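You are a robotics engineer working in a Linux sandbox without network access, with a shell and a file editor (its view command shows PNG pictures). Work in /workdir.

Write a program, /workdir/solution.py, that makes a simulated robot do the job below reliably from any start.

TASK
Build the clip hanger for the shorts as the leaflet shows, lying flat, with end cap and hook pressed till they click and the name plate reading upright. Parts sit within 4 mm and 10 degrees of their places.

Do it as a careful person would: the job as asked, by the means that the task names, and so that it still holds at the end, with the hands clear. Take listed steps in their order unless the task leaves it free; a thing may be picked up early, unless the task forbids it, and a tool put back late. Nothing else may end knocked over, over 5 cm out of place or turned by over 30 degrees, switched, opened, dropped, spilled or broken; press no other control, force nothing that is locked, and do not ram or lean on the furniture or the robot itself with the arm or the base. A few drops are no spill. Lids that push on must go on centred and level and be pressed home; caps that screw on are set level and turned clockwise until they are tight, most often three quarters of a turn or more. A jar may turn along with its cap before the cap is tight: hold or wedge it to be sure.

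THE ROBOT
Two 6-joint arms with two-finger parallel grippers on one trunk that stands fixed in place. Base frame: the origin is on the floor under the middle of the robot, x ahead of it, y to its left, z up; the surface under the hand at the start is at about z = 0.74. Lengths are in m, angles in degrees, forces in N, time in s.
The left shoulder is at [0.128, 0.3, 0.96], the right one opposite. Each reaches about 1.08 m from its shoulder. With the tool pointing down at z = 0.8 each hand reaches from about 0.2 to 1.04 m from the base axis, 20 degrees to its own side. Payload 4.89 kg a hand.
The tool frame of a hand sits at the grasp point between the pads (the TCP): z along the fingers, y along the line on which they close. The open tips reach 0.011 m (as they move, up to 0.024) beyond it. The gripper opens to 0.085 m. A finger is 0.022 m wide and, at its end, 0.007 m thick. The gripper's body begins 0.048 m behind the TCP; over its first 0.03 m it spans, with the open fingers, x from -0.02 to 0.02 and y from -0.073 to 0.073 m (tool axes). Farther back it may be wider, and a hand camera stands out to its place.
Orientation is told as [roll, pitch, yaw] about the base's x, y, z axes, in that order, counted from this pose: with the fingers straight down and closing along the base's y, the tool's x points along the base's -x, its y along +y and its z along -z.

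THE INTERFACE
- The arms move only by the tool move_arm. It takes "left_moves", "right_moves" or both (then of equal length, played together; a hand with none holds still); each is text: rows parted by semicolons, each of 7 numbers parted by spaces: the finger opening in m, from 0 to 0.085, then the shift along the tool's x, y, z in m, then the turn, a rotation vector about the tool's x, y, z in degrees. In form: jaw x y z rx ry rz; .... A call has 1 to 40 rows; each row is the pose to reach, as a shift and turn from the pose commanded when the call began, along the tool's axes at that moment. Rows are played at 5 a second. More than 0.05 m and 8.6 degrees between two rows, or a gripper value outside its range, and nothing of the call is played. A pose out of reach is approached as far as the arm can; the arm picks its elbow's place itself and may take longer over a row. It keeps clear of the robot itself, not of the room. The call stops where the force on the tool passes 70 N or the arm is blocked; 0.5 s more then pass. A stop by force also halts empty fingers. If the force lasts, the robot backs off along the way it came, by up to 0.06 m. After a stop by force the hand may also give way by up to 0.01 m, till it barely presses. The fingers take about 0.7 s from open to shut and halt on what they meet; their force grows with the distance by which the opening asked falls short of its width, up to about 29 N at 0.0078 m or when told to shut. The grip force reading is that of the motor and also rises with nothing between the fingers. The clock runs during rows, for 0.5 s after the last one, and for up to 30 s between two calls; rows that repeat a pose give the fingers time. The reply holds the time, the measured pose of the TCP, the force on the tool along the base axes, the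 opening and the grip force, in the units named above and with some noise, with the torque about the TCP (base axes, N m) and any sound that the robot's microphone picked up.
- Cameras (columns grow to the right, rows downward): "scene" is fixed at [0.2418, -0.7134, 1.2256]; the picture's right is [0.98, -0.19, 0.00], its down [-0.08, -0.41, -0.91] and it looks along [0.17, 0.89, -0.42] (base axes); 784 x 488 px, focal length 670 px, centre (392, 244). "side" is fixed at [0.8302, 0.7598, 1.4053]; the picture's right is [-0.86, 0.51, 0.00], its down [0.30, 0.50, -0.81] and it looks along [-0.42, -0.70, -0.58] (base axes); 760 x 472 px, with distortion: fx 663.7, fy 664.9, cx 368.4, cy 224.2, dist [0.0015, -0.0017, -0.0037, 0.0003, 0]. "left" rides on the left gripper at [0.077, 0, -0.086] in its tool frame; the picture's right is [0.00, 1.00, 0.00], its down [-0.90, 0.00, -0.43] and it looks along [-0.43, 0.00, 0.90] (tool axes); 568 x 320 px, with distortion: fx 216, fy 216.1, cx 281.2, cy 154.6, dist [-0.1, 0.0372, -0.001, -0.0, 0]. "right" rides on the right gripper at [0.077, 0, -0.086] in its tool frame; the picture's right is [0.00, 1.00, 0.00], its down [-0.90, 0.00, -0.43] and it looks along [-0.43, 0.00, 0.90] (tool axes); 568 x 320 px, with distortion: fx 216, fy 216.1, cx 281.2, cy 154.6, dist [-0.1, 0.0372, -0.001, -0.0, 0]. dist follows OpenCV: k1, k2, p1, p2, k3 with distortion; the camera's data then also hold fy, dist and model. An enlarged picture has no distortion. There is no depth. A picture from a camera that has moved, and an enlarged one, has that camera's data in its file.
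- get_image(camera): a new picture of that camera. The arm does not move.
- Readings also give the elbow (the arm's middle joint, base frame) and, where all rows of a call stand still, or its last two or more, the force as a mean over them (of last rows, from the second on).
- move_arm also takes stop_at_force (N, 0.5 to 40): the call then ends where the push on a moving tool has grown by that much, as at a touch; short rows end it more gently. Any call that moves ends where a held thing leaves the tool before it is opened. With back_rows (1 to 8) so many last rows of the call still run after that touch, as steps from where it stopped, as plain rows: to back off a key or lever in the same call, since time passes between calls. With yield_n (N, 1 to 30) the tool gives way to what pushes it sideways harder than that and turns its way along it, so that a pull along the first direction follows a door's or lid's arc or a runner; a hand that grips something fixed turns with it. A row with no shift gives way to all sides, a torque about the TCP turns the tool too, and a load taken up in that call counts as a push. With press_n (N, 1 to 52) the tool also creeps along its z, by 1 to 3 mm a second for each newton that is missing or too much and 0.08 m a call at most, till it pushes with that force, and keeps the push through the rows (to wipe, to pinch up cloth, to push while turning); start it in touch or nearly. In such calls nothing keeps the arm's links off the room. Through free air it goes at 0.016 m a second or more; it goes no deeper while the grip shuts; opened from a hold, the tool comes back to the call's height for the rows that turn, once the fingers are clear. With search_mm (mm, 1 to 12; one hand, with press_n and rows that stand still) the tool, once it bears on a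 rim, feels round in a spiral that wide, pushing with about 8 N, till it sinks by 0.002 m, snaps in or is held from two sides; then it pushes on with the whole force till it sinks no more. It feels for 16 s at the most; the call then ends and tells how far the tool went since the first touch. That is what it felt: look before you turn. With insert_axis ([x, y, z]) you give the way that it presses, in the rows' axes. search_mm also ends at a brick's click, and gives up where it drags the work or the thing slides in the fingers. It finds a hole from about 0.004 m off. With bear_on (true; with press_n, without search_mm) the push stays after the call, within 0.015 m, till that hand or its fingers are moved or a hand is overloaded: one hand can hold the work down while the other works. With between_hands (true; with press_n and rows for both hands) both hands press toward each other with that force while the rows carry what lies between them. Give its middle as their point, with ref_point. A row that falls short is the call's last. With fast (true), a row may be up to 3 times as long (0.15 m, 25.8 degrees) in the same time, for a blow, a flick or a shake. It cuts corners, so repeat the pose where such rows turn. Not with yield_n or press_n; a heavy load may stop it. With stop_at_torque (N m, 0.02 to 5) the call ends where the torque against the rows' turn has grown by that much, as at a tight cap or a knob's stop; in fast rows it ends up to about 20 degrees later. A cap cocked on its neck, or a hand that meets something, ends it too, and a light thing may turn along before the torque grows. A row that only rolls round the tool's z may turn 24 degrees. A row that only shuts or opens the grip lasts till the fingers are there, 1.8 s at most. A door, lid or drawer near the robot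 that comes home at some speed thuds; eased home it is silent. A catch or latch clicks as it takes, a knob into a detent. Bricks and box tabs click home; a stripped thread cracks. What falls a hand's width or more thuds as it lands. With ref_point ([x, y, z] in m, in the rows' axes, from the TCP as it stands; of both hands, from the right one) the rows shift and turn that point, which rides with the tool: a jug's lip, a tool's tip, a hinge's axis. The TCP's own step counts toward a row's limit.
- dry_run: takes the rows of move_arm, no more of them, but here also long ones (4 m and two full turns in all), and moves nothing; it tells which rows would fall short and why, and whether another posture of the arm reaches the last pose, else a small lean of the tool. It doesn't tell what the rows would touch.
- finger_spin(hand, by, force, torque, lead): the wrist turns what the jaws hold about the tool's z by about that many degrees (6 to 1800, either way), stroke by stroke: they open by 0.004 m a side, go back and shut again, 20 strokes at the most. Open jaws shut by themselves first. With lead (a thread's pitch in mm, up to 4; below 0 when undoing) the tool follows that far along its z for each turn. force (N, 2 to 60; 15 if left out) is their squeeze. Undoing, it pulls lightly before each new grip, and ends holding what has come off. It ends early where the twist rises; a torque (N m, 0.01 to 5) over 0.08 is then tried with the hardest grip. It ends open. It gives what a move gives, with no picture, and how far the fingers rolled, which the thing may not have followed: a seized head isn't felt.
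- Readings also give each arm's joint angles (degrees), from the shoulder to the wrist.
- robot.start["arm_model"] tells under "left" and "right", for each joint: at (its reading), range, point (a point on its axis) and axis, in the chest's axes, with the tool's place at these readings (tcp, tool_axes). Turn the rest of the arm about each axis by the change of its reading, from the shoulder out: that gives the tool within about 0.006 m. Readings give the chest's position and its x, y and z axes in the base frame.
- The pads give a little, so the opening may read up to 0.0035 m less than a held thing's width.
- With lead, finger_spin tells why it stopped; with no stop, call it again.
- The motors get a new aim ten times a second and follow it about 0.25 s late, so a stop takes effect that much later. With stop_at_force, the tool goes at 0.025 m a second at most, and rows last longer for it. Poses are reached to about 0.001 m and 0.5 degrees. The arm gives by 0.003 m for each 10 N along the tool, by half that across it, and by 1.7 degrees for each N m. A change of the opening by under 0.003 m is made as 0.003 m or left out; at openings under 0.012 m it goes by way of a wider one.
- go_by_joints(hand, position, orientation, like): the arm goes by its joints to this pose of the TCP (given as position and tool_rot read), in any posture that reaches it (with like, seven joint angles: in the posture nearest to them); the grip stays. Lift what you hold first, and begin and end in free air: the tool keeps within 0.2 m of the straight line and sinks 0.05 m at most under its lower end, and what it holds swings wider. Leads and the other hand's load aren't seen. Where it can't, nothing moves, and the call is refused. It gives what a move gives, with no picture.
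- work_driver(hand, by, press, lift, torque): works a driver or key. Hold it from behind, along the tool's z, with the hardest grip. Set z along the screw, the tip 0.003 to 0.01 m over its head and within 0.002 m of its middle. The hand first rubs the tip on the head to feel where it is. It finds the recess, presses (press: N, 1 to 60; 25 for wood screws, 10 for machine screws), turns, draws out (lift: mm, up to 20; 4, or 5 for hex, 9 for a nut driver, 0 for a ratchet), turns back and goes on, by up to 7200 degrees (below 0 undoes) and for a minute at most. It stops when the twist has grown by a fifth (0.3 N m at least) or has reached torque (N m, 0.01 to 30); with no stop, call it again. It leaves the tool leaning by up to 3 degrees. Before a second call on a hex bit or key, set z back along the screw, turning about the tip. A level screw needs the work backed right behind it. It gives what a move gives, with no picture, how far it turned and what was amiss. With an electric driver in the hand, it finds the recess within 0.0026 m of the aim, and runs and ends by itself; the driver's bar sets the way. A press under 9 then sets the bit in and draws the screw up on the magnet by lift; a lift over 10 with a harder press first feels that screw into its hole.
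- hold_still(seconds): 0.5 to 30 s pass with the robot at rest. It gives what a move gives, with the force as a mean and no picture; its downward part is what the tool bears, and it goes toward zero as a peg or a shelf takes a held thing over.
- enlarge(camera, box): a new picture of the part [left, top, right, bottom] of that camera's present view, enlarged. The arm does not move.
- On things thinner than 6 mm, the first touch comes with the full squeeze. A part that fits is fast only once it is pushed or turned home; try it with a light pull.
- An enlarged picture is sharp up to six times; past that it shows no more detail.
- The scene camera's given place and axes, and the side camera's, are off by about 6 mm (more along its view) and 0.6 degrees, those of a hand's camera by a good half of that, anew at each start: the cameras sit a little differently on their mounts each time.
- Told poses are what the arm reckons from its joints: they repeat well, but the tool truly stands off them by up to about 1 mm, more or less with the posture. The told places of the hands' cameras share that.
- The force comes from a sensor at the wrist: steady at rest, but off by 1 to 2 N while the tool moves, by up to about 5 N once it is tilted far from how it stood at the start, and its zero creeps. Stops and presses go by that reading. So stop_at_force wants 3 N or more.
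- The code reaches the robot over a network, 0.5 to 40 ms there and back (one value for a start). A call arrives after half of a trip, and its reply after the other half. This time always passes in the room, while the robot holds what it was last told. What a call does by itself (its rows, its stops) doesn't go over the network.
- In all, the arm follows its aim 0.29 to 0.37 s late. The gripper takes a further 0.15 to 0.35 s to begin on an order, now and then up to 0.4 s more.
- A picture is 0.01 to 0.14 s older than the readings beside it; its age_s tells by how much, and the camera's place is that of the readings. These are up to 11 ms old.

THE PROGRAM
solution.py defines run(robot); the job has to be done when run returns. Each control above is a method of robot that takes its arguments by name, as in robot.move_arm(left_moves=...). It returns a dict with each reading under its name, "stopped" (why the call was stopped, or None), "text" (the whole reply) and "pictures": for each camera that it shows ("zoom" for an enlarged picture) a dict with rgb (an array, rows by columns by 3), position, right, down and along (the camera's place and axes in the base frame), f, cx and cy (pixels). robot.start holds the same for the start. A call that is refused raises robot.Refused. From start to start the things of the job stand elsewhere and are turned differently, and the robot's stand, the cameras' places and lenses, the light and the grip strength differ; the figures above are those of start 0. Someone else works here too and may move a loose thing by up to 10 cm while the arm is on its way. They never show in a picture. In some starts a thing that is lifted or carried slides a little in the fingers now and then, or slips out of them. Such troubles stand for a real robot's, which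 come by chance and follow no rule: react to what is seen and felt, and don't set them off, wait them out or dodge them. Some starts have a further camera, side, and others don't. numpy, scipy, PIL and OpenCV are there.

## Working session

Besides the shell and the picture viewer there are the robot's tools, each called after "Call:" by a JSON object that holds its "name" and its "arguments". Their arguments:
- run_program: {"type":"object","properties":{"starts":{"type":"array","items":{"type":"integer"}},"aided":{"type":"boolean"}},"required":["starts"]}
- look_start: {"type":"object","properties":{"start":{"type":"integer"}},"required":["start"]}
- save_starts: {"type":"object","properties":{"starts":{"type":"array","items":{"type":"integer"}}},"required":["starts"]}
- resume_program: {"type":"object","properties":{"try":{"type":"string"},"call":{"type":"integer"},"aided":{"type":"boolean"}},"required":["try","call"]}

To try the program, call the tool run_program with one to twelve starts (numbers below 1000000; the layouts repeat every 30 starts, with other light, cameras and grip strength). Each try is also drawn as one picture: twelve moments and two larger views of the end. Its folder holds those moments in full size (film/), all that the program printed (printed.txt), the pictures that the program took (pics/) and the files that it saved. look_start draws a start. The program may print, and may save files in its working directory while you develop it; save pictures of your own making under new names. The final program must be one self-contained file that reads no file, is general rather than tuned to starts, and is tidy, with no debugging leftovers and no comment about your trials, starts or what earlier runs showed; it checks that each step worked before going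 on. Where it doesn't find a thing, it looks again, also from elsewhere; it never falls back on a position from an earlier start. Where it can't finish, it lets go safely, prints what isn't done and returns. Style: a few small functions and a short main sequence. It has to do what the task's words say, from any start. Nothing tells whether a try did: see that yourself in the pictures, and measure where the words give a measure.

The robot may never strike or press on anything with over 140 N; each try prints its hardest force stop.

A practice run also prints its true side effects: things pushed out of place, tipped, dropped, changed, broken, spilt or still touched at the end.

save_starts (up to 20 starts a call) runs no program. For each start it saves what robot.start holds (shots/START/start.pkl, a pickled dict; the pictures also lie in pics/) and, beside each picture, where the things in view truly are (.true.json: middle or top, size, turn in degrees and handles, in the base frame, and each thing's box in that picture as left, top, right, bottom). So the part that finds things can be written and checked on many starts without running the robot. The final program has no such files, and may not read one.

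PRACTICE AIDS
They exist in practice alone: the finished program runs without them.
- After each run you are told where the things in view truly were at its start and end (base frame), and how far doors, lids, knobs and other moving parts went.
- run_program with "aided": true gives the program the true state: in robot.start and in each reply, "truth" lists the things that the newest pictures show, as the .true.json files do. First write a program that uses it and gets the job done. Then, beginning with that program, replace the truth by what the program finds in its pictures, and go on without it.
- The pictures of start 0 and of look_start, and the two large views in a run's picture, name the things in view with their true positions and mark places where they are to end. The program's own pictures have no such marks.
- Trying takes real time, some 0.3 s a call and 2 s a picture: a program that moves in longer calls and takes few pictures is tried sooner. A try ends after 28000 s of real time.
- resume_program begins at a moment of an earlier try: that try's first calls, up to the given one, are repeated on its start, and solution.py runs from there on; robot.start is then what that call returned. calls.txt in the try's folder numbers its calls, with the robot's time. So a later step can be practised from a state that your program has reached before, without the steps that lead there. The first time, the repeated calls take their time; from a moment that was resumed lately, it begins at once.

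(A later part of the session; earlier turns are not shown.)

```bash
cd /workdir; ls; cat mk.sh; wc -l src/*.py; cat src/a_geom.py src/b_view.py src/c_parts.py
```

```text
cal0_left.npy
cal0_right.npy
clean.py
gcal.py
gcal2.py
lib0.py
meas.py
meas2.py
mk.sh
mont.py
old
pics
runs
shots
solution.py
src
start0
t1.py
t10.py
t11.py
t12.py
t13.py
t14.py
t15.py
t16.py
t17.py
t18.py
t19.py
t2.py
t20.py
t3.py
t4.py
t5.py
t6.py
t7.py
t8.py
t9.py
tl.py
#!/bin/bash
cd /workdir; cat src/a_geom.py src/b_view.py src/c_parts.py src/d_arm.py src/e_job.py > clean.py
if [ "$1" = clean ]; then cp clean.py solution.py; else cat clean.py src/z_debug.py > solution.py; fi
python3 -c "import solution"; wc -l clean.py
  106 src/a_geom.py
   97 src/b_view.py
  150 src/c_parts.py
  173 src/d_arm.py
  326 src/e_job.py
   26 src/t_play.py
   13 src/t_reach.py
   20 src/t_tip.py
   74 src/z_debug.py
  985 total
"""Builds the clip hanger of the leaflet, lying flat on the green mat.

Lengths are in mm and angles in degrees. A pose is a 4 x 4 matrix. The frame's own x points
to the hook and its y to the end cap; every other part is gripped across its own y.
"""
from contextlib import suppress
from dataclasses import dataclass

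import cv2
import numpy as np
from scipy.ndimage import gaussian_filter, gaussian_filter1d
from scipy.optimize import least_squares
from scipy.spatial.transform import Rotation

TABLE = 740                     # about where the work surface is
MAT = (210, 340, 6)             # half depth, half width and thickness of the mat
MAT_RGB = np.array([75.0, 115.0, 95.0])
GRID = 20                       # spacing of the lines on the mat
CONTRAST = np.array([[0.3, 1, 0], [0.4, -1, 1], [0.3, 0, -1]])   # brightness and two colour differences
TIP = 24                        # from the TCP to the tips of nearly shut fingers
PAD = 11                        # half the width of a finger
OPEN = 85
CARRY = 30                      # height of the fingertips at which a load clears all on the mat


class Trouble(Exception):
    """A step did not go as planned."""


# ---------------------------------------------------------------- geometry

def pose(x=0.0, y=0.0, z=0.0, yaw=0.0, pitch=0.0, roll=0.0):
    matrix = np.eye(4)
    matrix[:3, :3] = Rotation.from_euler("ZYX", [yaw, pitch, roll], degrees=True).as_matrix()
    matrix[:3, 3] = x, y, z
    return matrix


def numbers(matrix):
    """The x, y, z, yaw, pitch and roll of a pose."""
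    return np.append(matrix[:3, 3], Rotation.from_matrix(matrix[:3, :3]).as_euler("ZYX", degrees=True))


def inverse(matrix):
    return np.linalg.inv(matrix)


def at(matrix, points):
    """Points given in a pose's own axes, in the outer ones."""
    return np.asarray(points, float) @ matrix[:3, :3].T + matrix[:3, 3]


def wrap(angle, period=360):
    return (angle + period / 2) % period - period / 2


def box(x0, x1, y0, y1):
    """Corners, counterclockwise as in all outlines."""
    return np.array([(x0, y0), (x1, y0), (x1, y1), (x0, y1)], float)


def mirrored(*corners):
    """The outline whose half on the -y side has these corners."""
    return np.array([*corners, *[(x, -y) for x, y in corners[::-1]]], float)


def wire(half, *path):
    """The outline of a band of this half width along a path."""
    path = np.array(path, float)
    steps = np.diff(path, axis=0)
    sides = steps[:, ::-1] * [1, -1] / np.linalg.norm(steps, axis=1)[:, None]
    mitre = np.vstack([sides[:1], sides]) + np.vstack([sides, sides[-1:]])
    mitre *= 2 * half / (mitre ** 2).sum(axis=1)[:, None]
    return np.vstack([path + mitre, (path - mitre)[::-1]])


def lifted(points, z=0.0):
    return np.insert(np.asarray(points, float), 2, z, axis=-1)


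def rim(outline, z=0.0):
    """Points along an outline, about 1 mm apart, and the outward normals there."""
    points, normals = [], []
    for start, end in zip(outline, np.roll(outline, -1, axis=0)):
        length = np.linalg.norm(end - start)
        for share in (np.arange(int(length)) + 0.5) / max(int(length), 1):
            points.append(start + share * (end - start))
            normals.append((end - start)[::-1] * [1, -1] / length)
    return lifted(points, z), lifted(normals)


def raster(middle, half_x, half_y, step):
    """A field of points round a pose: rows run along its x, columns along its y."""
    x, y = np.meshgrid(*(np.arange(-round(h / step), round(h / step) + 1) * step for h in (half_x, half_y)), indexing="ij")
    return at(middle, np.dstack([x, y, 0 * x]))


def room(outlines, points):
    """How far each point lies outside all of the outlines, seen from above."""
    corner = np.array([-200, -1000])
    free = np.ones((2000, 1600), np.uint8)
    for outline in outlines:
        cv2.fillPoly(free, [np.int32(np.round(outline[:, :2] - corner))], 0)
    x, y = np.moveaxis(np.int32(np.round(np.clip(points[..., :2] - corner, 0, [1599, 1999]))), -1, 0)
    return cv2.distanceTransform(free, cv2.DIST_L2, 5)[y, x]


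# ---------------------------------------------------------------- pictures

class View:
    """A picture, its colours evened out by the mat's, and its camera as corrected by `mount`."""

    def __init__(self, picture, mount=np.eye(4)):
        rgb = picture["rgb"].astype(np.float32)
        green = (rgb[..., 1] > 1.15 * rgb[..., 0] + 3) & (rgb[..., 1] > rgb[..., 2])
        self.rgb = rgb * (MAT_RGB / np.median(rgb[green], axis=0)).astype(np.float32) if green.mean() > 0.03 else rgb
        self.focal, self.centre = picture["f"], np.array([picture["cx"], picture["cy"]])
        self.told = pose(*1000 * np.array(picture["position"]))
        self.told[:3, :3] = Rotation.from_matrix(np.transpose([picture[k] for k in ("right", "down", "along")])).as_matrix()
        self.correct(mount)

    def correct(self, mount):
        self.camera = self.told @ mount
        self.eye = self.camera[:3, 3]
        return self

    def pixels(self, points):
        rays = (points - self.eye) @ self.camera[:3, :3]
        return self.centre + self.focal * rays[..., :2] / rays[..., 2:]

    def ground(self, pixels, z):
        rays = lifted((pixels - self.centre) / self.focal, 1) @ self.camera[:3, :3].T
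        return self.eye + rays * (z - self.eye[2]) / rays[..., 2:]

    def sample(self, points):
        """Colours at a 2-d field of points; NaN outside the picture."""
        return cv2.remap(self.rgb, self.pixels(points).astype(np.float32), None, cv2.INTER_LINEAR, borderValue=[np.nan] * 3)


def mosaic(views, points):
    """Colours at the points, each from the view that looks most straight down on it."""
    colours = np.array([view.sample(points) for view in views])
    slant = np.array([np.linalg.norm(points - view.eye, axis=-1) for view in views]) + 1e4 * np.isnan(colours[..., 0])
    return np.take_along_axis(colours, slant.argmin(axis=0)[None, ..., None], 0)[0]


def likeness(colours, colour):
    """How well each pixel matches a kind of surface, 0 to 1."""
    r, g, b = np.moveaxis(np.log(colours + 8), -1, 0)

    def over(value, limit, soft):
        return np.nan_to_num(np.clip((value - limit) / soft + 0.5, 0, 1))

    grey = over(r - g, -0.13, 0.12) * over(b - r, -0.14, 0.08) * over(r - b, -0.25, 0.1)
    return {"mat": over(g - r, 0.13, 0.12) * over(g - b, 0.02, 0.06),
            "wood": over(r - b, 0.42, 0.2) * over(g - r, -0.6, 0.1),
            "red": over(r - g, 0.7, 0.2),
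            "blue": over(b - g, 0.13, 0.1) * over(b - r, 0.25, 0.1),
            "grey": grey,
            "black": grey * over(-g, -4.65, 0.3),
            "metal": grey * over(g, 4.4, 0.3)}[colour].astype(np.float32)


def grid_lines(view, mat):
    """Pixels on the mat's printed lines: those across its x, and those across its y."""
    middle = view.ground(np.array(view.rgb.shape[1::-1]) / 2, mat[2, 3])
    step = 0.25
    points = raster(pose(*middle, numbers(mat)[3]), 100, 100, step)
    colours = np.nan_to_num(view.sample(points))
    bare = cv2.erode(likeness(cv2.blur(colours, (9, 9)), "mat"), np.ones((21, 21))) > 0.5
    light = np.log(colours.sum(axis=-1) + 10)
    for axis, (image, mask, field) in enumerate([(light, bare, points), (light.T, bare.T, points.swapaxes(0, 1))]):
        strips = gaussian_filter1d(gaussian_filter1d(image, 8, axis=1)[:, ::16], 2, axis=0)
        flanks = np.maximum(np.roll(strips, 7, axis=0), np.roll(strips, -7, axis=0))
        before, here, after = strips[:-2], strips[1:-1], strips[2:]
        peak = (here > before) & (here >= after) & (mask[:, ::16] & (strips > flanks + 0.02))[1:-1]
        shift = (before - after)[peak] / (before - 2 * here + after)[peak] / 2
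        yield view.pixels(field[1:-1, ::16][peak] + np.outer(shift * step, mat[:3, axis]))


def fit_mount(views, mat):
    """The camera's error on its mount and the mat's pose that put all views' lines on one grid, and how nearly."""
    lines = [list(grid_lines(view, mat)) for view in views]

    def across(guess):
        mount, plane = pose(*guess[:6]), mat @ pose(0, 0, *guess[6:8])
        return [np.concatenate([view.correct(mount).ground(seen[axis], plane[2, 3]) - plane[:3, 3]
                                for view, seen in zip(views, lines)]) @ plane[:3, axis] for axis in (0, 1)]

    def phases(guess):
        return np.array([np.exp(2j * np.pi * values / GRID).mean() for values in across(guess)])

    def misfit(guess, scale):
        off = np.concatenate([wrap(values - start, GRID) for values, start in zip(across(guess), guess[8:])])
        return np.append(scale * np.arctan(off / scale), guess[:8] / [5, 5, 5, 0.5, 0.5, 0.5, 5, 5])

    shifts = [np.array([a, b, 0, 0, 0, 0, 0, 0]) for a in range(-12, 13, 2) for b in range(-12, 13, 2)]
    guess = max(shifts, key=lambda shift: abs(phases(shift)).sum() - shift @ shift / 1000)
    guess = np.append(guess, np.angle(phases(guess)) / (2 * np.pi) * GRID)
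    for scale in (3, 1, 0.4):
        guess = least_squares(misfit, guess, args=(scale,)).x
    return pose(*guess[:6]), mat @ pose(0, 0, *guess[6:8]), np.median(abs(misfit(guess, 10)))


# ---------------------------------------------------------------- parts

@dataclass(eq=False)
class Part:
    """A part of the hanger. Its origin lies at half its height, on the axis of its hole or pin."""
    name: str
    colour: str
    outline: np.ndarray
    top: float                  # height over the origin at which the outline is seen
    rise: float                 # height of the origin over the mat before it is built in
    seat: np.ndarray            # pose in the frame's axes when the hanger is built
    zone: np.ndarray = None     # what has to be free to fit it, in the frame's axes
    grip: np.ndarray = None     # pose of the fingertips in the part's axes
    width: float = 16           # opening of the fingers then
    period: float = 360         # turn after which it is the same
    marks: tuple = ()           # what tells its ends apart: where it is light (#), or where it is at all (o)
    place: np.ndarray = None    # pose at which it was last seen
    tipped: bool = False        # whether it then lay on a wrong side
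    seated: bool = False

    def footprint(self):
        return at(self.place, lifted(self.outline))

    def span(self, grip):
        """The opening of the fingers that grip it at this pose in its axes: across it, or end to end."""
        return self.width if abs(grip[1, 1]) > 0.5 else np.ptp(self.outline[:, 0])

    def turns(self, step):
        """The turns to try when looking for it, so fine that its ends move by `step` each time."""
        period = 180 if self.marks else self.period
        return np.linspace(0, period, 4 * int(np.radians(period) * abs(self.outline).max() / step / 4 + 1), endpoint=False)


def make_parts():
    """The parts in the leaflet's order."""
    frame = mirrored((8, -30), (-16.5, -135), (-50, -135), (-50, -153), (-10, -153), (-3, -151), (1, -146), (50, -30))
    hook = wire(1.9, (-55.3, 0), (5.5, 0), (16.6, -13.7), (27.7, -20.2), (40.6, -20.2), (50.1, -12.1),
                (53.3, 0), (50.1, 12.1), (40.6, 20.2), (27.3, 20.2))
    rod = mirrored((-170.3, -4), (-166.5, -5), (-152.5, -5), (-152.5, -2.1), (164.5, -2.1), (168, -1.3))
    cap = mirrored((-9.5, -7.8), (4.5, -7.8), (9.5, -3.8))
    text = ("      ###  #   #  ###  ####  ##### ###      ",
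            "     ## ## #   # ## ## #  ##   #  ## ##     ",
            "     ##    #   # #   # #  ##   #  ##        ",
            "      #### ##### #   # ####    #   ####     ",
            "     #   # #   # ## ## #  #    #  #   #     ",
            "      ###  #   #  ###  #  ##   #   ###      ")
    label = (" " * 44,) * 4 + text + (" " * 44,) * 5
    return [Part("frame", "wood", frame, 7.7, 8, pose()),
            Part("sleeve", "black", box(-111, 111, -8, 8), 7.7, 8, pose(-40, yaw=90),
                 box(-70, -10, -135, 135), pose(z=-5), period=180),
            *[Part(f"{side} clip", "grey", box(-29, 29, -10.8, 10.8), 8, 8, pose(-50, y),
                   box(-85, -20, y - 32, y + 32), pose(-17, 0, -5), 22, marks=(" ####",))
              for side, y in (("right", -123), ("left", 123))],
            Part("rod", "metal", rod, 1.1, 13, pose(-40, -3.5, yaw=90),
                 box(-68, -12, -520, 170), pose(-47, 0, -5.5), 6, marks=("o" + " " * 17, "o" * 18, "o" + " " * 17)),
            Part("end cap", "black", cap, 0, 6.8, pose(-40, 162.5, yaw=90),
                 box(-68, -12, -205, 205), pose(4, 0, -4.8), 15.5, marks=("ooooo ", *["oooooo"] * 3, "ooooo ")),
            Part("cube", "red", box(-8, 8, -8, 8), 7.7, 8, pose(59.5),
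                 box(50, 80, -30, 30), pose(4.5, 0, -5), period=180),
            Part("hook", "metal", hook, 0.9, 10, pose(90),
                 box(-30, 190, -40, 40), pose(-7.8, 0, -4.5, pitch=10), 5),
            Part("name plate", "blue", box(-22, 22, -7.5, 7.5), 5.7, 6, pose(21, z=9, yaw=-90),
                 box(10, 32, -25, 25), pose(), 15, marks=label)]


def stencil(outline, yaw, step):
    """Weights that average over an outline, and weights that average over a border round it."""
    half = int((np.linalg.norm(outline, axis=1).max() + 8) / step)
    corners = at(pose(yaw=yaw), lifted(outline))[:, 1::-1] / step + half
    fine = cv2.fillPoly(np.zeros((6 * half + 3,) * 2, np.uint8), [np.round(3 * corners + 1).astype(np.int32)], 255)
    inside = cv2.resize(fine, (2 * half + 1,) * 2, interpolation=cv2.INTER_AREA).astype(np.float32)
    gap = cv2.distanceTransform((inside < 64).astype(np.uint8), cv2.DIST_L2, 3) * step
    border = ((gap > 2.5) & (gap < 7)).astype(np.float32)
    return inside / inside.sum(), border / border.sum()


def match(views, part, middle, half, step, turns, others):
    """Score and pose of a part's best match in a level field round a pose, leaving out the other parts."""
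    field = raster(middle @ pose(z=part.top), *half, step)
    colours = mosaic(views, field)
    free = room([other.footprint() for other in others if other.colour != "wood"], field) > step
    fit = likeness(colours, part.colour) * free
    clean = 1 - np.maximum(fit, likeness(colours, "grey") * free) - np.isnan(colours[..., 0])
    found = []
    for yaw in turns:
        scores = sum(cv2.filter2D(image, -1, weights, borderType=cv2.BORDER_CONSTANT)
                     for image, weights in zip((fit, clean), stencil(part.outline, yaw, step))) - 1
        found.append((scores.max(), yaw, np.unravel_index(scores.argmax(), scores.shape)))
    score, yaw, cell = max(found)
    return score, right_way(views, part, middle @ pose(*at(inverse(middle), field[cell])[:2], yaw=yaw))[0]


def right_way(views, part, place):
    """The pose or its reverse, whichever the part's marks agree with, and how well they do."""
    if not part.marks:
        return place, 1
    half = part.outline.max(axis=0)
    colours = mosaic(views, raster(place @ pose(z=part.top), *half + 1, 0.25))
    image = likeness(colours, part.colour) if "o" in part.marks[0] else np.nan_to_num(colours)[..., 1]
    marks = np.float32([[sign != " " for sign in row] for row in part.marks[::-1]]).T
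    marks = cv2.GaussianBlur(cv2.resize(marks, np.int32(8 * half[::-1]), interpolation=cv2.INTER_NEAREST), (0, 0), 1.5)
    ahead, reverse = (cv2.matchTemplate(image, way, cv2.TM_CCOEFF_NORMED).max() for way in (marks, marks[::-1, ::-1]))
    return (place, ahead) if ahead > reverse else (place @ pose(yaw=180), reverse)


def hole_axis(view, place):
    """Which axis of the cube its hole runs along: the face at that end is the most uneven."""
    faces = place @ pose(8, pitch=90), place @ pose(0, 8, yaw=90, pitch=90), place @ pose(z=8)
    light = [np.log(view.sample(raster(face, 3, 4.5, 0.25)).sum(axis=-1) + 1) for face in faces]
    return np.argmax([abs(np.diff(gaussian_filter(face, 3), 2)).mean() for face in light])


def edges(view, part, place, reach):
    """Points of a part's outline, where the picture shows its edge beside them, and which way is out."""
    points, normals = rim(part.outline, part.top)
    world, out = at(place, points), normals @ place[:3, :3].T
    sight = (view.eye - world) / (view.eye - world)[:, 2:]
    offsets = np.arange(-reach - 1.5, reach + 1.6, 0.1)
    colours = view.sample(world[:, None] + out[:, None] * offsets[:, None])
    seen = ~np.isnan(colours).any(axis=(1, 2)) & ((sight * out).sum(axis=1) * part.top < 0.5)
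    colours = gaussian_filter1d(np.nan_to_num(colours), 1, axis=0)
    blur = max(2.5, 7 * (view.eye[2] - place[2, 3]) / view.focal)
    change = np.linalg.norm(gaussian_filter1d(colours, blur, axis=1, order=1) @ CONTRAST, axis=-1)
    inside = likeness(gaussian_filter1d(colours, blur, axis=1), part.colour)
    score = change[:, 15:-15] * inside[:, 5:-25] * (1.3 - inside[:, 25:-5])
    found = offsets[15:-15][score.argmax(axis=1)]
    found[score.max(axis=1) < 0.2] = np.nan
    return points[seen], (world + out * found[:, None])[seen], out[seen]


def refine(views, part, place, level=True):
    """Fits a part's outline to the edges in the views. Gives the pose and the share of the outline that fits."""
    spread = np.array([20, 20, 0.001, 20, 0.001, 0.001] if level else [20, 20, 10, 20, 5, 3])
    for reach in (3, 2, 1.5, 1):
        seen = [(view.eye, *edges(view, part, place, reach)) for view in views]

        def misfit(change, scale):
            offs = []
            for eye, points, found, out in seen:
                world = at(place @ pose(*change * spread), points)
                level_with = eye + (world - eye) * (found[:, 2:] - eye[2]) / (world[:, 2:] - eye[2])
                offs.append(np.nan_to_num(((found - level_with) * out).sum(axis=1), nan=reach))
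            return np.append(scale * np.arctan(np.concatenate(offs) / scale), 3 * change)

        change = least_squares(misfit, np.zeros(6), args=(reach / 3,)).x
        offs = misfit(change, 10)[:-6]
        place = place @ pose(*change * spread)
    return place, np.sum(abs(offs) < 0.6) / max(len(offs), 20)
```

```bash
cd /workdir; cat src/d_arm.py
```

```text
# ---------------------------------------------------------------- arms

class Arm:
    """One arm. Its pose is that of the fingertips' middle; unturned, it closes along y, camera toward the robot."""

    def __init__(self, robot, name):
        self.robot, self.name, self.side = robot, name, 1 if name == "left" else -1
        self.reply, self.jaw = robot.start, OPEN
        self.held, self.origin = 0, None        # the width of its load, and the pose at which it took it
        self.pose = self.measured()
        self.lens = robot.start["pictures"][name]
        self.camera = inverse(self.pose) @ View(self.lens).told
        self.shoulder = 1000 * np.add(robot.start["arm_model"][name]["point"][0], robot.start["chest position"])
        self.mount, self.mat = np.eye(4), pose(550, 0, TABLE + MAT[2])

    def read(self, what):
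        return np.array(self.reply[f"{self.name}_{what}"], float)

    def measured(self):
        return pose(*1000 * self.read("position"), *self.read("tool_rot")[::-1]) @ pose(z=-TIP)

    def opening(self):
        return 1000 * float(self.read("width"))

    def wrist(self, place):
        """How far the last joint stands from the middle of its range at this pose."""
        x, y, _ = place[:3, 3] - self.shoulder
        return wrap(numbers(place)[3] - np.degrees(np.arctan2(y, x) + self.side * np.arcsin(min(1, 134 / np.hypot(x, y)))))

    def path(self, goal, step):
        """Poses along the straight way to a pose, turning the way round that the wrist can."""
        start, way = numbers(self.pose), numbers(goal) - numbers(self.pose)
        turn = self.wrist(goal) - self.wrist(self.pose)
        way[3] = turn + wrap(way[3] - turn)
        count = int(np.ceil(max(np.linalg.norm(way[:3]) / step, np.linalg.norm(way[3:]) / 7, 1)))
        return [pose(*start + way * k / count) for k in range(1, count + 1)]

    def rows(self, path):
        tool, rows = pose(z=TIP, pitch=180), []
        for place in path:
            change = inverse(self.pose @ tool) @ place @ tool
            values = [self.jaw / 1000, *change[:3, 3] / 1000, *Rotation.from_matrix(change[:3, :3]).as_rotvec(degrees=True)]
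            rows.append(" ".join(f"{value:.5f}" for value in values))
        return {f"{self.name}_moves": ";".join(rows)}

    def can(self, goal):
        return "fall short" not in self.robot.dry_run(**self.rows(self.path(goal, 40)[::-4][::-1]))["text"]

    def move(self, goal, jaw=None, step=40, rest=1, loaded=False, **options):
        """Goes straight to a pose. Tells why the call was stopped, if it was."""
        self.jaw = self.jaw if jaw is None else jaw
        path = self.path(goal, min(step, 20) if self.held else step) + [goal] * rest
        while path:
            now, path = path[:40], path[40:]
            self.reply = self.robot.move_arm(**self.rows(now), **options)
            self.follow(now[-1], loaded or path)
            if self.opening() < self.held - 2.5:
                self.held = 0
                raise Trouble(f"the {self.name} hand lost its load")
            if self.reply["stopped"]:
                return self.reply["stopped"]
        return None

    def follow(self, commanded, strained):
        """Keeps track of the commanded pose, from which the next rows count, by blending the readings in."""
        error = numbers(inverse(commanded) @ self.measured())
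        trust = 1 if self.reply["stopped"] else 0 if strained else 1 if np.linalg.norm(error) > 2 else 0.3
        self.pose = commanded @ pose(*trust * error)

    def reach(self, goal, **options):
        """A move through free air, which has to arrive."""
        stopped = self.move(goal, **options)
        if stopped or np.linalg.norm((self.pose - goal)[:3, 3]) > 8:
            raise Trouble(f"the {self.name} hand did not get where it should: {stopped or 'out of reach'}")

    def above(self, place, height=CARRY):
        """A pose, raised where it is lower than this over the mat."""
        return pose(z=max(0, self.mat[2, 3] + height - place[2, 3])) @ place

    def rise(self):
        if self.above(self.pose)[2, 3] > self.pose[2, 3] + 2:
            self.reach(self.above(self.pose), step=15, rest=0)

    def travel(self, goal, **options):
        """Rises clear of all on the mat, and goes to a pose or as near over it as stays clear."""
        self.rise()
        self.reach(self.above(goal), **options)

    def lower(self, goal, **options):
        """Goes to a pose on the mat from above, feeling for anything in the way."""
        self.travel(goal, **options)
        if self.move(goal, step=5, stop_at_force=5):
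            raise Trouble(f"the {self.name} hand met something on its way down")

    def grasp(self, hand, width):
        self.lower(hand, jaw=width + (10 if width > 10 else 16))
        self.move(hand, jaw=0, rest=3)
        if abs(self.opening() - width) > 2.5:
            self.release()
            raise Trouble(f"the {self.name} hand missed its grip")
        self.held = self.opening()

    def release(self):
        self.held = 0
        self.move(self.pose, jaw=min(OPEN, self.opening() + 10), rest=2)
        self.rise()

    def put_down(self, hand):
        """Lowers the load to about this pose of the hand, till it bears on something, and lets go."""
        self.move(pose(z=-0.5) @ hand, step=3, stop_at_force=4)
        self.release()

    def withdraw(self):
        """Puts any load back where it came from, and takes the hand off the work."""
        if self.held:
            with suppress(Trouble):
                self.lower(pose(z=8) @ self.origin)
                self.put_down(self.origin)
        if self.held:
            self.release()
        self.stand_by()

    def stand_by(self):
        home = pose(420, self.side * 500, 1000)
        if np.linalg.norm(self.pose - home) > 5:
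            self.travel(home, jaw=OPEN)

    def picture(self, points):
        """An enlarged picture of these points. The camera's place is reckoned from the hand's, so the two agree."""
        size = np.array(self.lens["rgb"].shape[1::-1])
        lens = np.array([[self.lens["f"], 0, self.lens["cx"]], [0, self.lens["f"], self.lens["cy"]], [0, 0, 1]])
        rays = at(inverse(self.pose @ self.camera @ self.mount), points)
        pixels = cv2.projectPoints(rays, np.zeros(3), np.zeros(3), lens, np.array(self.lens.get("dist", np.zeros(5))))[0][:, 0]
        corners = [*np.clip(pixels.min(axis=0), 0, size - 40), *np.clip(pixels.max(axis=0), 40, size)]
        zoom = self.robot.enlarge(camera=self.name, box=[int(c) for c in corners])["pictures"]["zoom"]
        return View({**zoom, "position": (self.measured() @ self.camera)[:3, 3] / 1000}, self.mount)

    def look(self, spot, half, eye):
        """A picture of a field round a pose, from a point in that pose's axes, or higher where the leaflet is near."""
        near_leaflet = max(0, at(inverse(self.mat) @ spot, eye)[0] - 0.7 * MAT[0])
        eye = np.add(eye, [0, 0, max(0, 1.5 * near_leaflet + 150 - eye[2])])
        hand = spot @ pose(pitch=11 + np.degrees(np.arctan2(eye[0], eye[2])))
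        hand[:3, 3] += at(spot, eye) - (hand @ self.camera)[:3, 3]
        self.rise()
        if self.move(self.above(hand), jaw=OPEN, rest=2):
            raise Trouble(f"the {self.name} hand was stopped on its way to look")
        return self.picture(at(spot, lifted(box(-half[0], half[0], -half[1], half[1]))))

    def find_mat(self):
        """Finds the mat roughly, from high above."""
        points = raster(self.mat, 400, 600, 4)
        for x in (420, 500, 340):
            self.reach(pose(x, 0, 1080), rest=2)
            green = likeness(self.picture(points[::100, ::150].reshape(-1, 3)).sample(points), "mat") > 0.5
            x, y, z = points[cv2.morphologyEx(np.uint8(green), cv2.MORPH_OPEN, np.ones((3, 3))) > 0].T
            if len(x) > MAT[0] * MAT[1] / 10:
                return pose(x.max() - MAT[0], (y.min() + y.max()) / 2, z[0])
        raise Trouble("the mat is not in sight")

    def calibrate(self, mat):
        """Finds how the camera sits on the hand, and the mat's height, from views of the mat's grid."""
        self.mat = mat
        for shift in (0, -40, 40):
            views = [self.look(mat @ pose(x + shift, self.side * y, yaw=self.side * yaw), (0.38 * eye[2], 0.8 * eye[2]), eye)
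                     for x, y, yaw, eye in ((0, 220, 0, (-50, 0, 260)), (80, 200, 0, (20, 0, 170)), (90, -20, 0, (-85, 0, 160)),
                                            (70, 120, 30, (-30, 0, 160)), (70, 120, -50, (-30, 0, 160)), (70, 120, -120, (-30, 0, 160)))]
            mount, plane, error = fit_mount(views, mat)
            if error < 0.4:
                self.mount, self.mat = mount, plane
                return
        raise Trouble(f"the {self.name} camera could not be set by the mat's grid")
```

```bash
cd /workdir; cat src/e_job.py; cat src/z_debug.py
```

```text
# ---------------------------------------------------------------- the work place

class Bench:
    """The two arms, and what they know of the parts."""

    def __init__(self, robot):
        self.arms = self.left, self.right = Arm(robot, "left"), Arm(robot, "right")
        self.troubles = Trouble, robot.Refused
        self.parts = make_parts()
        self.frame = self.parts[0]
        self.frame.seated = True
        self.rests = []         # outlines of the blocks under the rod and the hook

    def named(self, name):
        return next(part for part in self.parts if part.name == name)

    def loose(self):
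        return [part for part in self.parts if not part.seated]

    def others(self, part):
        return [other for other in self.parts if other is not part and other.place is not None]

    def obstacles(self, part):
        return [other.footprint() for other in self.others(part)] + self.rests * (part.colour != "metal")

    def seat(self, part):
        return self.frame.place @ part.seat

    def zone(self, part):
        return at(self.frame.place, lifted(part.zone))

    def settle(self, part, place):
        """Notes where a part is; what is built in goes with the frame."""
        part.place = place
        for other in self.parts[1:] if part is self.frame else ():
            if other.seated:
                other.place = self.seat(other)

    def alone(self, arm):
        """Gives an arm the whole mat to itself."""
        (self.left if arm is self.right else self.right).stand_by()
        return arm

    def nearest(self, part):
        """Both arms, that on the part's side first."""
        return self.arms if part.place[1, 3] > self.right.mat[1, 3] + 80 else self.arms[::-1]

    def clear(self):
        """Takes both hands off the work, an empty one first."""
        for arm in sorted(self.arms, key=lambda arm: arm.held):
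            with suppress(*self.troubles):
                arm.withdraw()


def survey(bench, shift):
    """Looks over the whole mat for the frame and all that is not built in."""
    views = [bench.alone(arm).look(arm.mat @ pose(x + shift, arm.side * 190 - shift), (135, 280), (-60, 0, 330))
             for arm in bench.arms for x in (-115, 115)]
    for part in bench.loose():
        part.place = None
    for part in [bench.frame, *sorted(bench.loose(), key=lambda part: -np.ptp(part.outline))]:
        field = bench.right.mat @ pose(-10, 0, part.rise)
        bench.settle(part, match(views, part, field, (270, 460), 2, part.turns(4), bench.others(part))[1])
    right, left = bench.named("right clip"), bench.named("left clip")
    if not right.seated and not left.seated and right.place[1, 3] > left.place[1, 3]:
        right.place, left.place = left.place, right.place
    if not bench.rests:
        bench.rests = [at(bench.named(name).place, lifted(box(x - 8, x + 8, -half, half)))
                       for name, x, half in (("rod", 90, 14), ("rod", -100, 14), ("hook", -45, 13), ("hook", 31, 33))]


def find(bench, arm, part):
    """Measures a part from close by. Wire, which may lie on its rests or off them, is seen from two sides."""
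    on_top = room(bench.obstacles(part), part.place[:3, 3]) == 0
    rise = part.seat[2, 3] + bench.frame.rise if part.seated else part.rise + 2 * bench.frame.rise * on_top
    spot = pose(*part.place[:2, 3], arm.mat[2, 3] + rise)
    half = abs(part.footprint() - spot[:3, 3]).max(axis=0)[:2] + 22
    height = max(150, half[0] / 0.38, half[1] / 1.05)
    sides = (0.3, -0.3) if part.colour == "metal" else (0,)
    views = [bench.alone(arm).look(spot, half, height * (part.place[:3, 1] * side + [0, 0, 1])) for side in sides]
    large = np.ptp(part.outline) > 100
    turns = numbers(part.place)[3] + np.arange(-10, 10.1, 1) if large else part.turns(1.5)
    score, place = match(views, part, spot, half, 1 if large else 0.5, turns, bench.others(part))
    place, share = refine(views, part, place)
    if part.colour == "metal":
        leaning, better = refine(views, part, place, level=False)
        if abs(at(leaning, lifted(part.outline))[:, 2] - spot[2, 3]).max() > 2.5:
            place, share = leaning, better
    place, agreement = right_way(views, part, place)
    part.tipped = part.name == "name plate" and agreement < 0.35
    if score < 0.35 or (share < 0.5 and not part.tipped):
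        raise Trouble(f"the {part.name} is not where it was")
    if part.name == "cube":
        place = max((place @ pose(yaw=yaw) for yaw in (0, 90, 180, 270)),
                    key=lambda turned: room(bench.obstacles(part), at(turned, [(20, 8, 0), (8, 20, 0)])).min())
        axis = hole_axis(arm.look(spot, half, place[:3, :3] @ [70, 70, 150]), place)
        place, part.tipped = place @ pose(yaw=90 * axis), axis == 2
    bench.settle(part, place)


def check(bench, arm, part, slack):
    """Makes sure by a picture that a part lies in its seat, above all in line with the rod; else it counts as loose."""
    part.place, part.seated = bench.seat(part), True
    try:
        find(bench, arm, part)
        x, y, _, yaw = (numbers(inverse(bench.frame.place) @ part.place) - numbers(part.seat))[:4]
        swing = abs(np.radians(wrap(yaw, part.period))) * abs(part.outline).max()
        if np.hypot(x, y / 2) + swing > slack or part.tipped:
            raise Trouble(f"the {part.name} is off its place")
    except bench.troubles:
        part.seated = False
        raise


# ---------------------------------------------------------------- handling

def best_grip(bench, arm, part, grips, goal):
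    """Of these grips and their reverses, the one in reach that leaves fingers and wrist most room, and how much."""
    grips = [grip @ pose(yaw=flip) for grip in grips for flip in (0, 180)]
    fingers = [[(x, side * (part.span(grip) / 2 + y), 0) for x in range(-PAD, PAD + 1, 2) for y in (4, 10, 16) for side in (-1, 1)]
               for grip in grips]
    gaps = room(bench.obstacles(part), np.array([at(part.place @ grip, points) for grip, points in zip(grips, fingers)]))
    merits = [min(3, *gap, *((170 - abs(arm.wrist(place @ grip))) / 10 for place in (part.place, goal))) for grip, gap in zip(grips, gaps)]
    for merit, grip in sorted(zip(merits, grips), key=lambda pair: -pair[0]):
        if merit >= 0 and arm.can(part.place @ grip):
            return grip, merit
    return None, 0


def take(arm, part, grip):
    """Grips a part where it was last seen. Gives the hand's pose in the part's axes."""
    hand = part.place @ grip
    arm.origin = arm.above(hand, 1.5 + PAD * abs(hand[2, 0]))
    arm.grasp(arm.origin, part.span(grip))
    x, _, z = at(inverse(arm.origin), arm.measured()[:3, 3])
    return inverse(part.place) @ arm.origin @ pose(x, 0, z)


def fetch(bench, arm, part):
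    """Takes a part as it has to be held for its seat, first laying it elsewhere where that can't be done."""
    for _ in range(4):
        find(bench, arm, part)
        grip, merit = best_grip(bench, arm, part, [part.grip], bench.seat(part))
        if merit > 0 and not part.tipped:
            return take(arm, part, grip)
        lay_aside(bench, part)
    raise Trouble(f"the {part.name} does not lie as it has to be taken")


def free_spot(bench, part):
    """The nearest pose on the mat at which a part and the fingers round it are in reach and in the way of nothing."""
    spots = raster(bench.right.mat, MAT[0] - 50, MAT[1] - 40, 10).reshape(-1, 3)
    half = abs(part.outline).max(axis=0) + [0, 20]
    cramped = [box(0, 200, -60, 300) * [1, arm.side] + arm.shoulder[:2] for arm in bench.arms]
    taken = bench.obstacles(part) + [bench.zone(other) for other in bench.loose()] + cramped
    gaps = room(taken, spots[:, None] + raster(pose(yaw=90), *half, 5).reshape(-1, 3)).min(axis=1)
    return spots[np.argmax(50 * np.minimum(gaps, 15) - np.linalg.norm(spots - part.place[:3, 3], axis=1))][:2]


def lay_aside(bench, part):
    """Lays a part on a free spot with an arm that can take it, and rolls it over on the way if it has tipped."""
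    size = abs(part.outline).max()
    grips = [pose(x, 0, 3 - part.rise) for x in sorted(np.linspace(-0.6, 0.6, 7) * size, key=lambda x: abs(x - part.grip[0, 3]))]
    grips += [pose(0, y, 3 - part.rise, 90) for y in (0, -5, 5) if size < 25]
    for arm in bench.nearest(part):
        find(bench, arm, part)
        way = 1 if part.place[1, 0] > 0 else -1
        spot = pose(*free_spot(bench, part), arm.mat[2, 3] + part.rise, 90 * way)
        grip, _ = best_grip(bench, arm, part, [pose(yaw=90, pitch=35 * way)] if part.tipped else grips, spot)
        if grip is not None:
            hand = spot @ take(arm, part, grip) @ pose(pitch=-2 * numbers(grip)[4])
            arm.lower(pose(z=8) @ hand)
            arm.put_down(hand)
            return bench.settle(part, spot)
    raise Trouble(f"neither hand can take the {part.name}")


def make_room(bench, part):
    """Lays aside the loose parts that are in the way of fitting this one."""
    for other in bench.loose():
        if other is not part and room([bench.zone(part)], at(other.place, rim(other.outline)[0])).min() == 0:
            lay_aside(bench, other)


def pattern(**steps):
    """Nudges that try no change of pose, then steps either way in two of its numbers."""
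    counts = sorted(((a, b) for a in range(-2, 3) for b in range(-2, 3) if a * a + b * b <= 5), key=np.linalg.norm)
    return [pose(**{name: step * n for (name, step), n in zip(steps.items(), count)}) for count in counts]


def feel_in(arm, start, goal, nudges):
    """Moves the load from one pose of the hand to another; where it meets an edge, backs off and tries beside it."""
    way = (goal - start)[:3, 3] / np.linalg.norm((goal - start)[:3, 3])
    for nudge in nudges:
        short = max(0, (goal - arm.pose)[:3, 3] @ way)
        arm.reach(pose(*-short * way) @ goal @ nudge)
        if not arm.move(goal @ nudge, step=5, stop_at_force=5):
            return nudge
        arm.reach(pose(*-3 * way) @ arm.pose)
    arm.reach(start, step=10)
    raise Trouble("the part does not go in")


def press(arm, start, goal):
    """Feels the load onto its hole or pin, and presses it on till it clicks."""
    way = (goal - start)[:3, 3] / np.linalg.norm((goal - start)[:3, 3])
    goal = goal @ feel_in(arm, start, pose(*-5 * way) @ goal, pattern(y=1.5, z=1.5))
    for depth in range(-2, 36, 2):
        stopped = arm.move(pose(*depth * way) @ goal, step=2, loaded=True)
        if "snap" in arm.reply.get("heard", ""):
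            return arm.move(pose(*2 * way) @ goal, step=2, loaded=True)
        if stopped or abs(arm.read("force") @ way) > 32:
            break
    arm.move(start, step=2, loaded=True)
    raise Trouble("the part did not click")


# ---------------------------------------------------------------- the leaflet's steps

def set_in(bench, part):
    """Sets the sleeve, a clip, the cube or the name plate down in its seat; from right beside it, slides it there."""
    arm = bench.nearest(part)[0]
    find(bench, arm, bench.frame)
    hand = bench.seat(part) @ fetch(bench, arm, part)
    if np.linalg.norm(numbers(inverse(arm.pose) @ hand)) < 8:
        arm.move(pose(z=1) @ hand, step=2, stop_at_force=5)
    else:
        arm.travel(pose(z=15) @ hand, rest=2)
        early = 1.5 if part.seat[2, 3] else 7
        hand = hand @ feel_in(arm, arm.pose, pose(z=early) @ hand, pattern(x=0.8, y=0.8))
    arm.put_down(hand)
    check(bench, arm, part, 1.6)


def thread(bench, rod):
    """Slides the rod in from the right while the left hand holds the frame down: by its middle, then by its head."""
    arm, helper = bench.right, bench.left
    find(bench, arm, bench.frame)
    for part in bench.parts[1:4]:
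        check(bench, arm, part, 2.2)
    middle, head = fetch(bench, arm, rod), pose(-163.5, 0, -5.5)
    outside, halfway, nearly, home = (bench.seat(rod) @ pose(x) for x in (-325, -121, -4, 2))
    arm.travel(outside @ middle)
    helper.lower(bench.frame.place @ pose(-20, 144, 11), jaw=0, rest=3)
    helper.move(helper.pose, press_n=12, bear_on=True, rest=5)
    arm.lower(outside @ middle, rest=2)
    feel_in(arm, outside @ middle, halfway @ middle, pattern(yaw=0.5, pitch=0.5))
    arm.release()
    arm.grasp(halfway @ head, 14)
    try:
        nudge = feel_in(arm, halfway @ head, nearly @ head, pattern(yaw=0.35, pitch=0.35))
    except Trouble:
        arm.release()
        arm.grasp(halfway @ middle, rod.width)
        arm.reach(outside @ middle, step=10)
        raise
    arm.move(home @ head @ nudge, step=2, stop_at_force=4)
    rod.seated = True
    arm.release()
    helper.rise()


def press_cap(bench, cap):
    """Presses the end cap on while the right fingers stand behind the rod's head."""
    arm, helper = bench.left, bench.right
    find(bench, arm, bench.frame)
    grip = fetch(bench, arm, cap)
    start = bench.seat(cap) @ pose(17) @ grip
    arm.travel(start)
    helper.lower(bench.frame.place @ pose(-40, -189, -5.5, 90), jaw=0, rest=3)
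    helper.move(bench.frame.place @ pose(-40, -183, -5.5, 90), step=2, stop_at_force=5)
    arm.lower(start, rest=2)
    press(arm, start, bench.seat(cap) @ grip)
    cap.seated = True
    arm.release()
    helper.reach(helper.pose @ pose(-3))
    helper.rise()


def press_hook(bench, hook):
    """Presses the hook in through the cube while the right fingers back the frame from inside."""
    arm, helper = bench.left, bench.right
    find(bench, arm, bench.frame)
    check(bench, arm, bench.named("cube"), 2.2)
    grip = fetch(bench, arm, hook)
    start = bench.seat(hook) @ pose(37) @ grip
    arm.travel(start)
    helper.lower(bench.frame.place @ pose(-7, 0, -0.5, pitch=-30), jaw=35)
    helper.move(bench.frame.place @ pose(-2.5, 0, -0.5, pitch=-30), step=2, stop_at_force=5)
    arm.lower(start, rest=2)
    press(arm, start, bench.seat(hook) @ grip)
    hook.seated = True
    arm.release()
    helper.reach(bench.frame.place @ pose(-6, 0, -0.5, pitch=-30))
    helper.rise()


def build(bench):
    """Fits part after part. After trouble it puts back what it holds, looks again and goes on from what it sees."""
    steps = {"rod": thread, "end cap": press_cap, "hook": press_hook}
    failures = []
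    while bench.loose() and failures.count(bench.loose()[0]) < 6:
        try:
            survey(bench, 25 * (len(failures) % 3))
            for part in bench.loose():
                make_room(bench, part)
                steps.get(part.name, set_in)(bench, part)
        except bench.troubles as trouble:
            print(f"Looking again: {trouble}")
            failures += bench.loose()[:1]
            bench.clear()


def run(robot):
    bench = Bench(robot)
    try:
        mat = bench.alone(bench.right).find_mat()
        for arm in bench.arms:
            bench.alone(arm).calibrate(mat)
        build(bench)
    except bench.troubles as trouble:
        print(f"Stopped: {trouble}")
    bench.clear()
    missing = ", ".join(part.name for part in bench.loose())
    print(f"Not fitted: {missing}" if missing else "The hanger is built.")

# ================= debugging aids (not part of the final program)
import pickle, time, traceback
np.set_printoptions(suppress=True, precision=1, linewidth=200)
NAME={'frame':'wooden hanger frame','sleeve':'non-slip sleeve','rod':'hanger rod','right clip':'waistband clip','left clip':'waistband clip','hook':'swivel hook','end cap':'rod end cap','cube':'size cube','name plate':'name plate'}
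LOG={'finds':[],'truth':{}}
VERBOSE=True
import builtins
def print(*a):
    with open('debug.txt','a') as f: builtins.print(*a,file=f)
    if str(a[0]).startswith(('Looking','Stopped','Not fitted','The hanger','Letting','real','Traceback')): builtins.print(*a)
def _note(r):
    if isinstance(r,dict) and r.get('truth'):
        LOG['last']=r['truth']
def _true(part,truth):
    c=[t for t in truth if t['name']==NAME[part.name]]
    if not c: return None
    return min(c,key=lambda t:np.linalg.norm(np.array(t['centre'][:2])*1000-part.place[:2,3]))
def _tstr(t): return 'unseen' if t is None else f"{np.array(t['centre'])*1000} yaw {t['yaw']} tilt {t['tilt']} z {np.array(t['foot_top_z'])*1000}"
_move=Arm.move
def move(self,goal,**k):
    r=_move(self,goal,**k); _note(self.reply); LOG['n']=LOG.get('n',0)+1
    e=numbers(inverse(goal)@self.measured())
    if r or k.get('loaded') or 'heard' in self.reply or 'press_n' in k or (VERBOSE and ('stop_at_force' in k or k.get('jaw')==0)):
        print(f"      t{self.reply['t']:.0f} {self.name} {numbers(goal)} err {np.array2string(e,precision=2)} F {self.read('force')} w {self.opening():.1f} {self.reply.get('heard','')} {str(r)[:70] if r else ''}")
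    return r
Arm.move=move
_pic=Arm.picture
def picture(self,points):
    rb=self.robot
    class R:
        def enlarge(_,**k):
            r=rb.enlarge(**k); _note(r); LOG.setdefault('pics',[]).append((r['pictures']['zoom'],self.mount)); return r
    self.robot=R()
    try: return _pic(self,points)
    finally: self.robot=rb
Arm.picture=picture
_match,_refine=match,refine
def match(*a):
    r=_match(*a); LOG['score']=r[0]
    if a[4]==2: print(f'   survey {a[1].name} {r[0]:.2f} {numbers(r[1])[[0,1,3]]}')
    return r
_rw=right_way
def right_way(*a):
    r=_rw(*a); LOG["agree"]=r[1]; return r
def refine(*a,**k):
    r=_refine(*a,**k); LOG.setdefault('ref',[]).append(r); return r
_find=find
def find(bench,arm,part):
    LOG['ref']=[]; n=len(LOG.get('pics',[])); before=part.place
    try: _find(bench,arm,part)
    finally:
        t=_true(part,LOG.get('last',[]))
        print(f"  find {part.name} ({arm.name}) pic {n} sc {LOG.get("score",0):.2f} ag {LOG.get("agree",0):.2f}{" TIPPED" if part.tipped else ""}",*[f'{numbers(p)} {s:.2f}' for p,s in LOG['ref']],'| true',_tstr(t), '| seat err', numbers(inverse(bench.frame.place@part.seat)@part.place)[[0,1,3]] if part.seated and part is not bench.frame else '')
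        LOG['finds'].append((part.name,arm.name,n,len(LOG.get('pics',[])),before,part.place,arm.mat,t,part.seated,[(o.name,o.place) for o in bench.others(part)]))
_cal=Arm.calibrate
def calibrate(self,mat):
    _cal(self,mat); print(self.name,'mount',np.round(numbers(self.mount),2).tolist(),'mat',np.round(numbers(self.mat),2).tolist())
Arm.calibrate=calibrate
def _wrap(name):
    f=globals()[name]
    def g(bench,*a):
        p=[x for x in a if isinstance(x,Part)]
        print(f"{name} {p[0].name if p else ''} t={bench.right.reply['t']:.0f}/{bench.left.reply['t']:.0f}")
        return f(bench,*a)
    globals()[name]=g
for n in ('set_in','thread','press_cap','press_hook','lay_aside','survey'): _wrap(n)
_run=run
def run(robot):
    t0=time.time()
    try: _run(robot)
    except Exception: print(traceback.format_exc()[-600:]); builtins.print(traceback.format_exc()[-400:])
    print('real',round(time.time()-t0),'moves',LOG.get('n'),'pics',len(LOG.get('pics',[])))
    pickle.dump(LOG,open('log.pkl','wb'))
```

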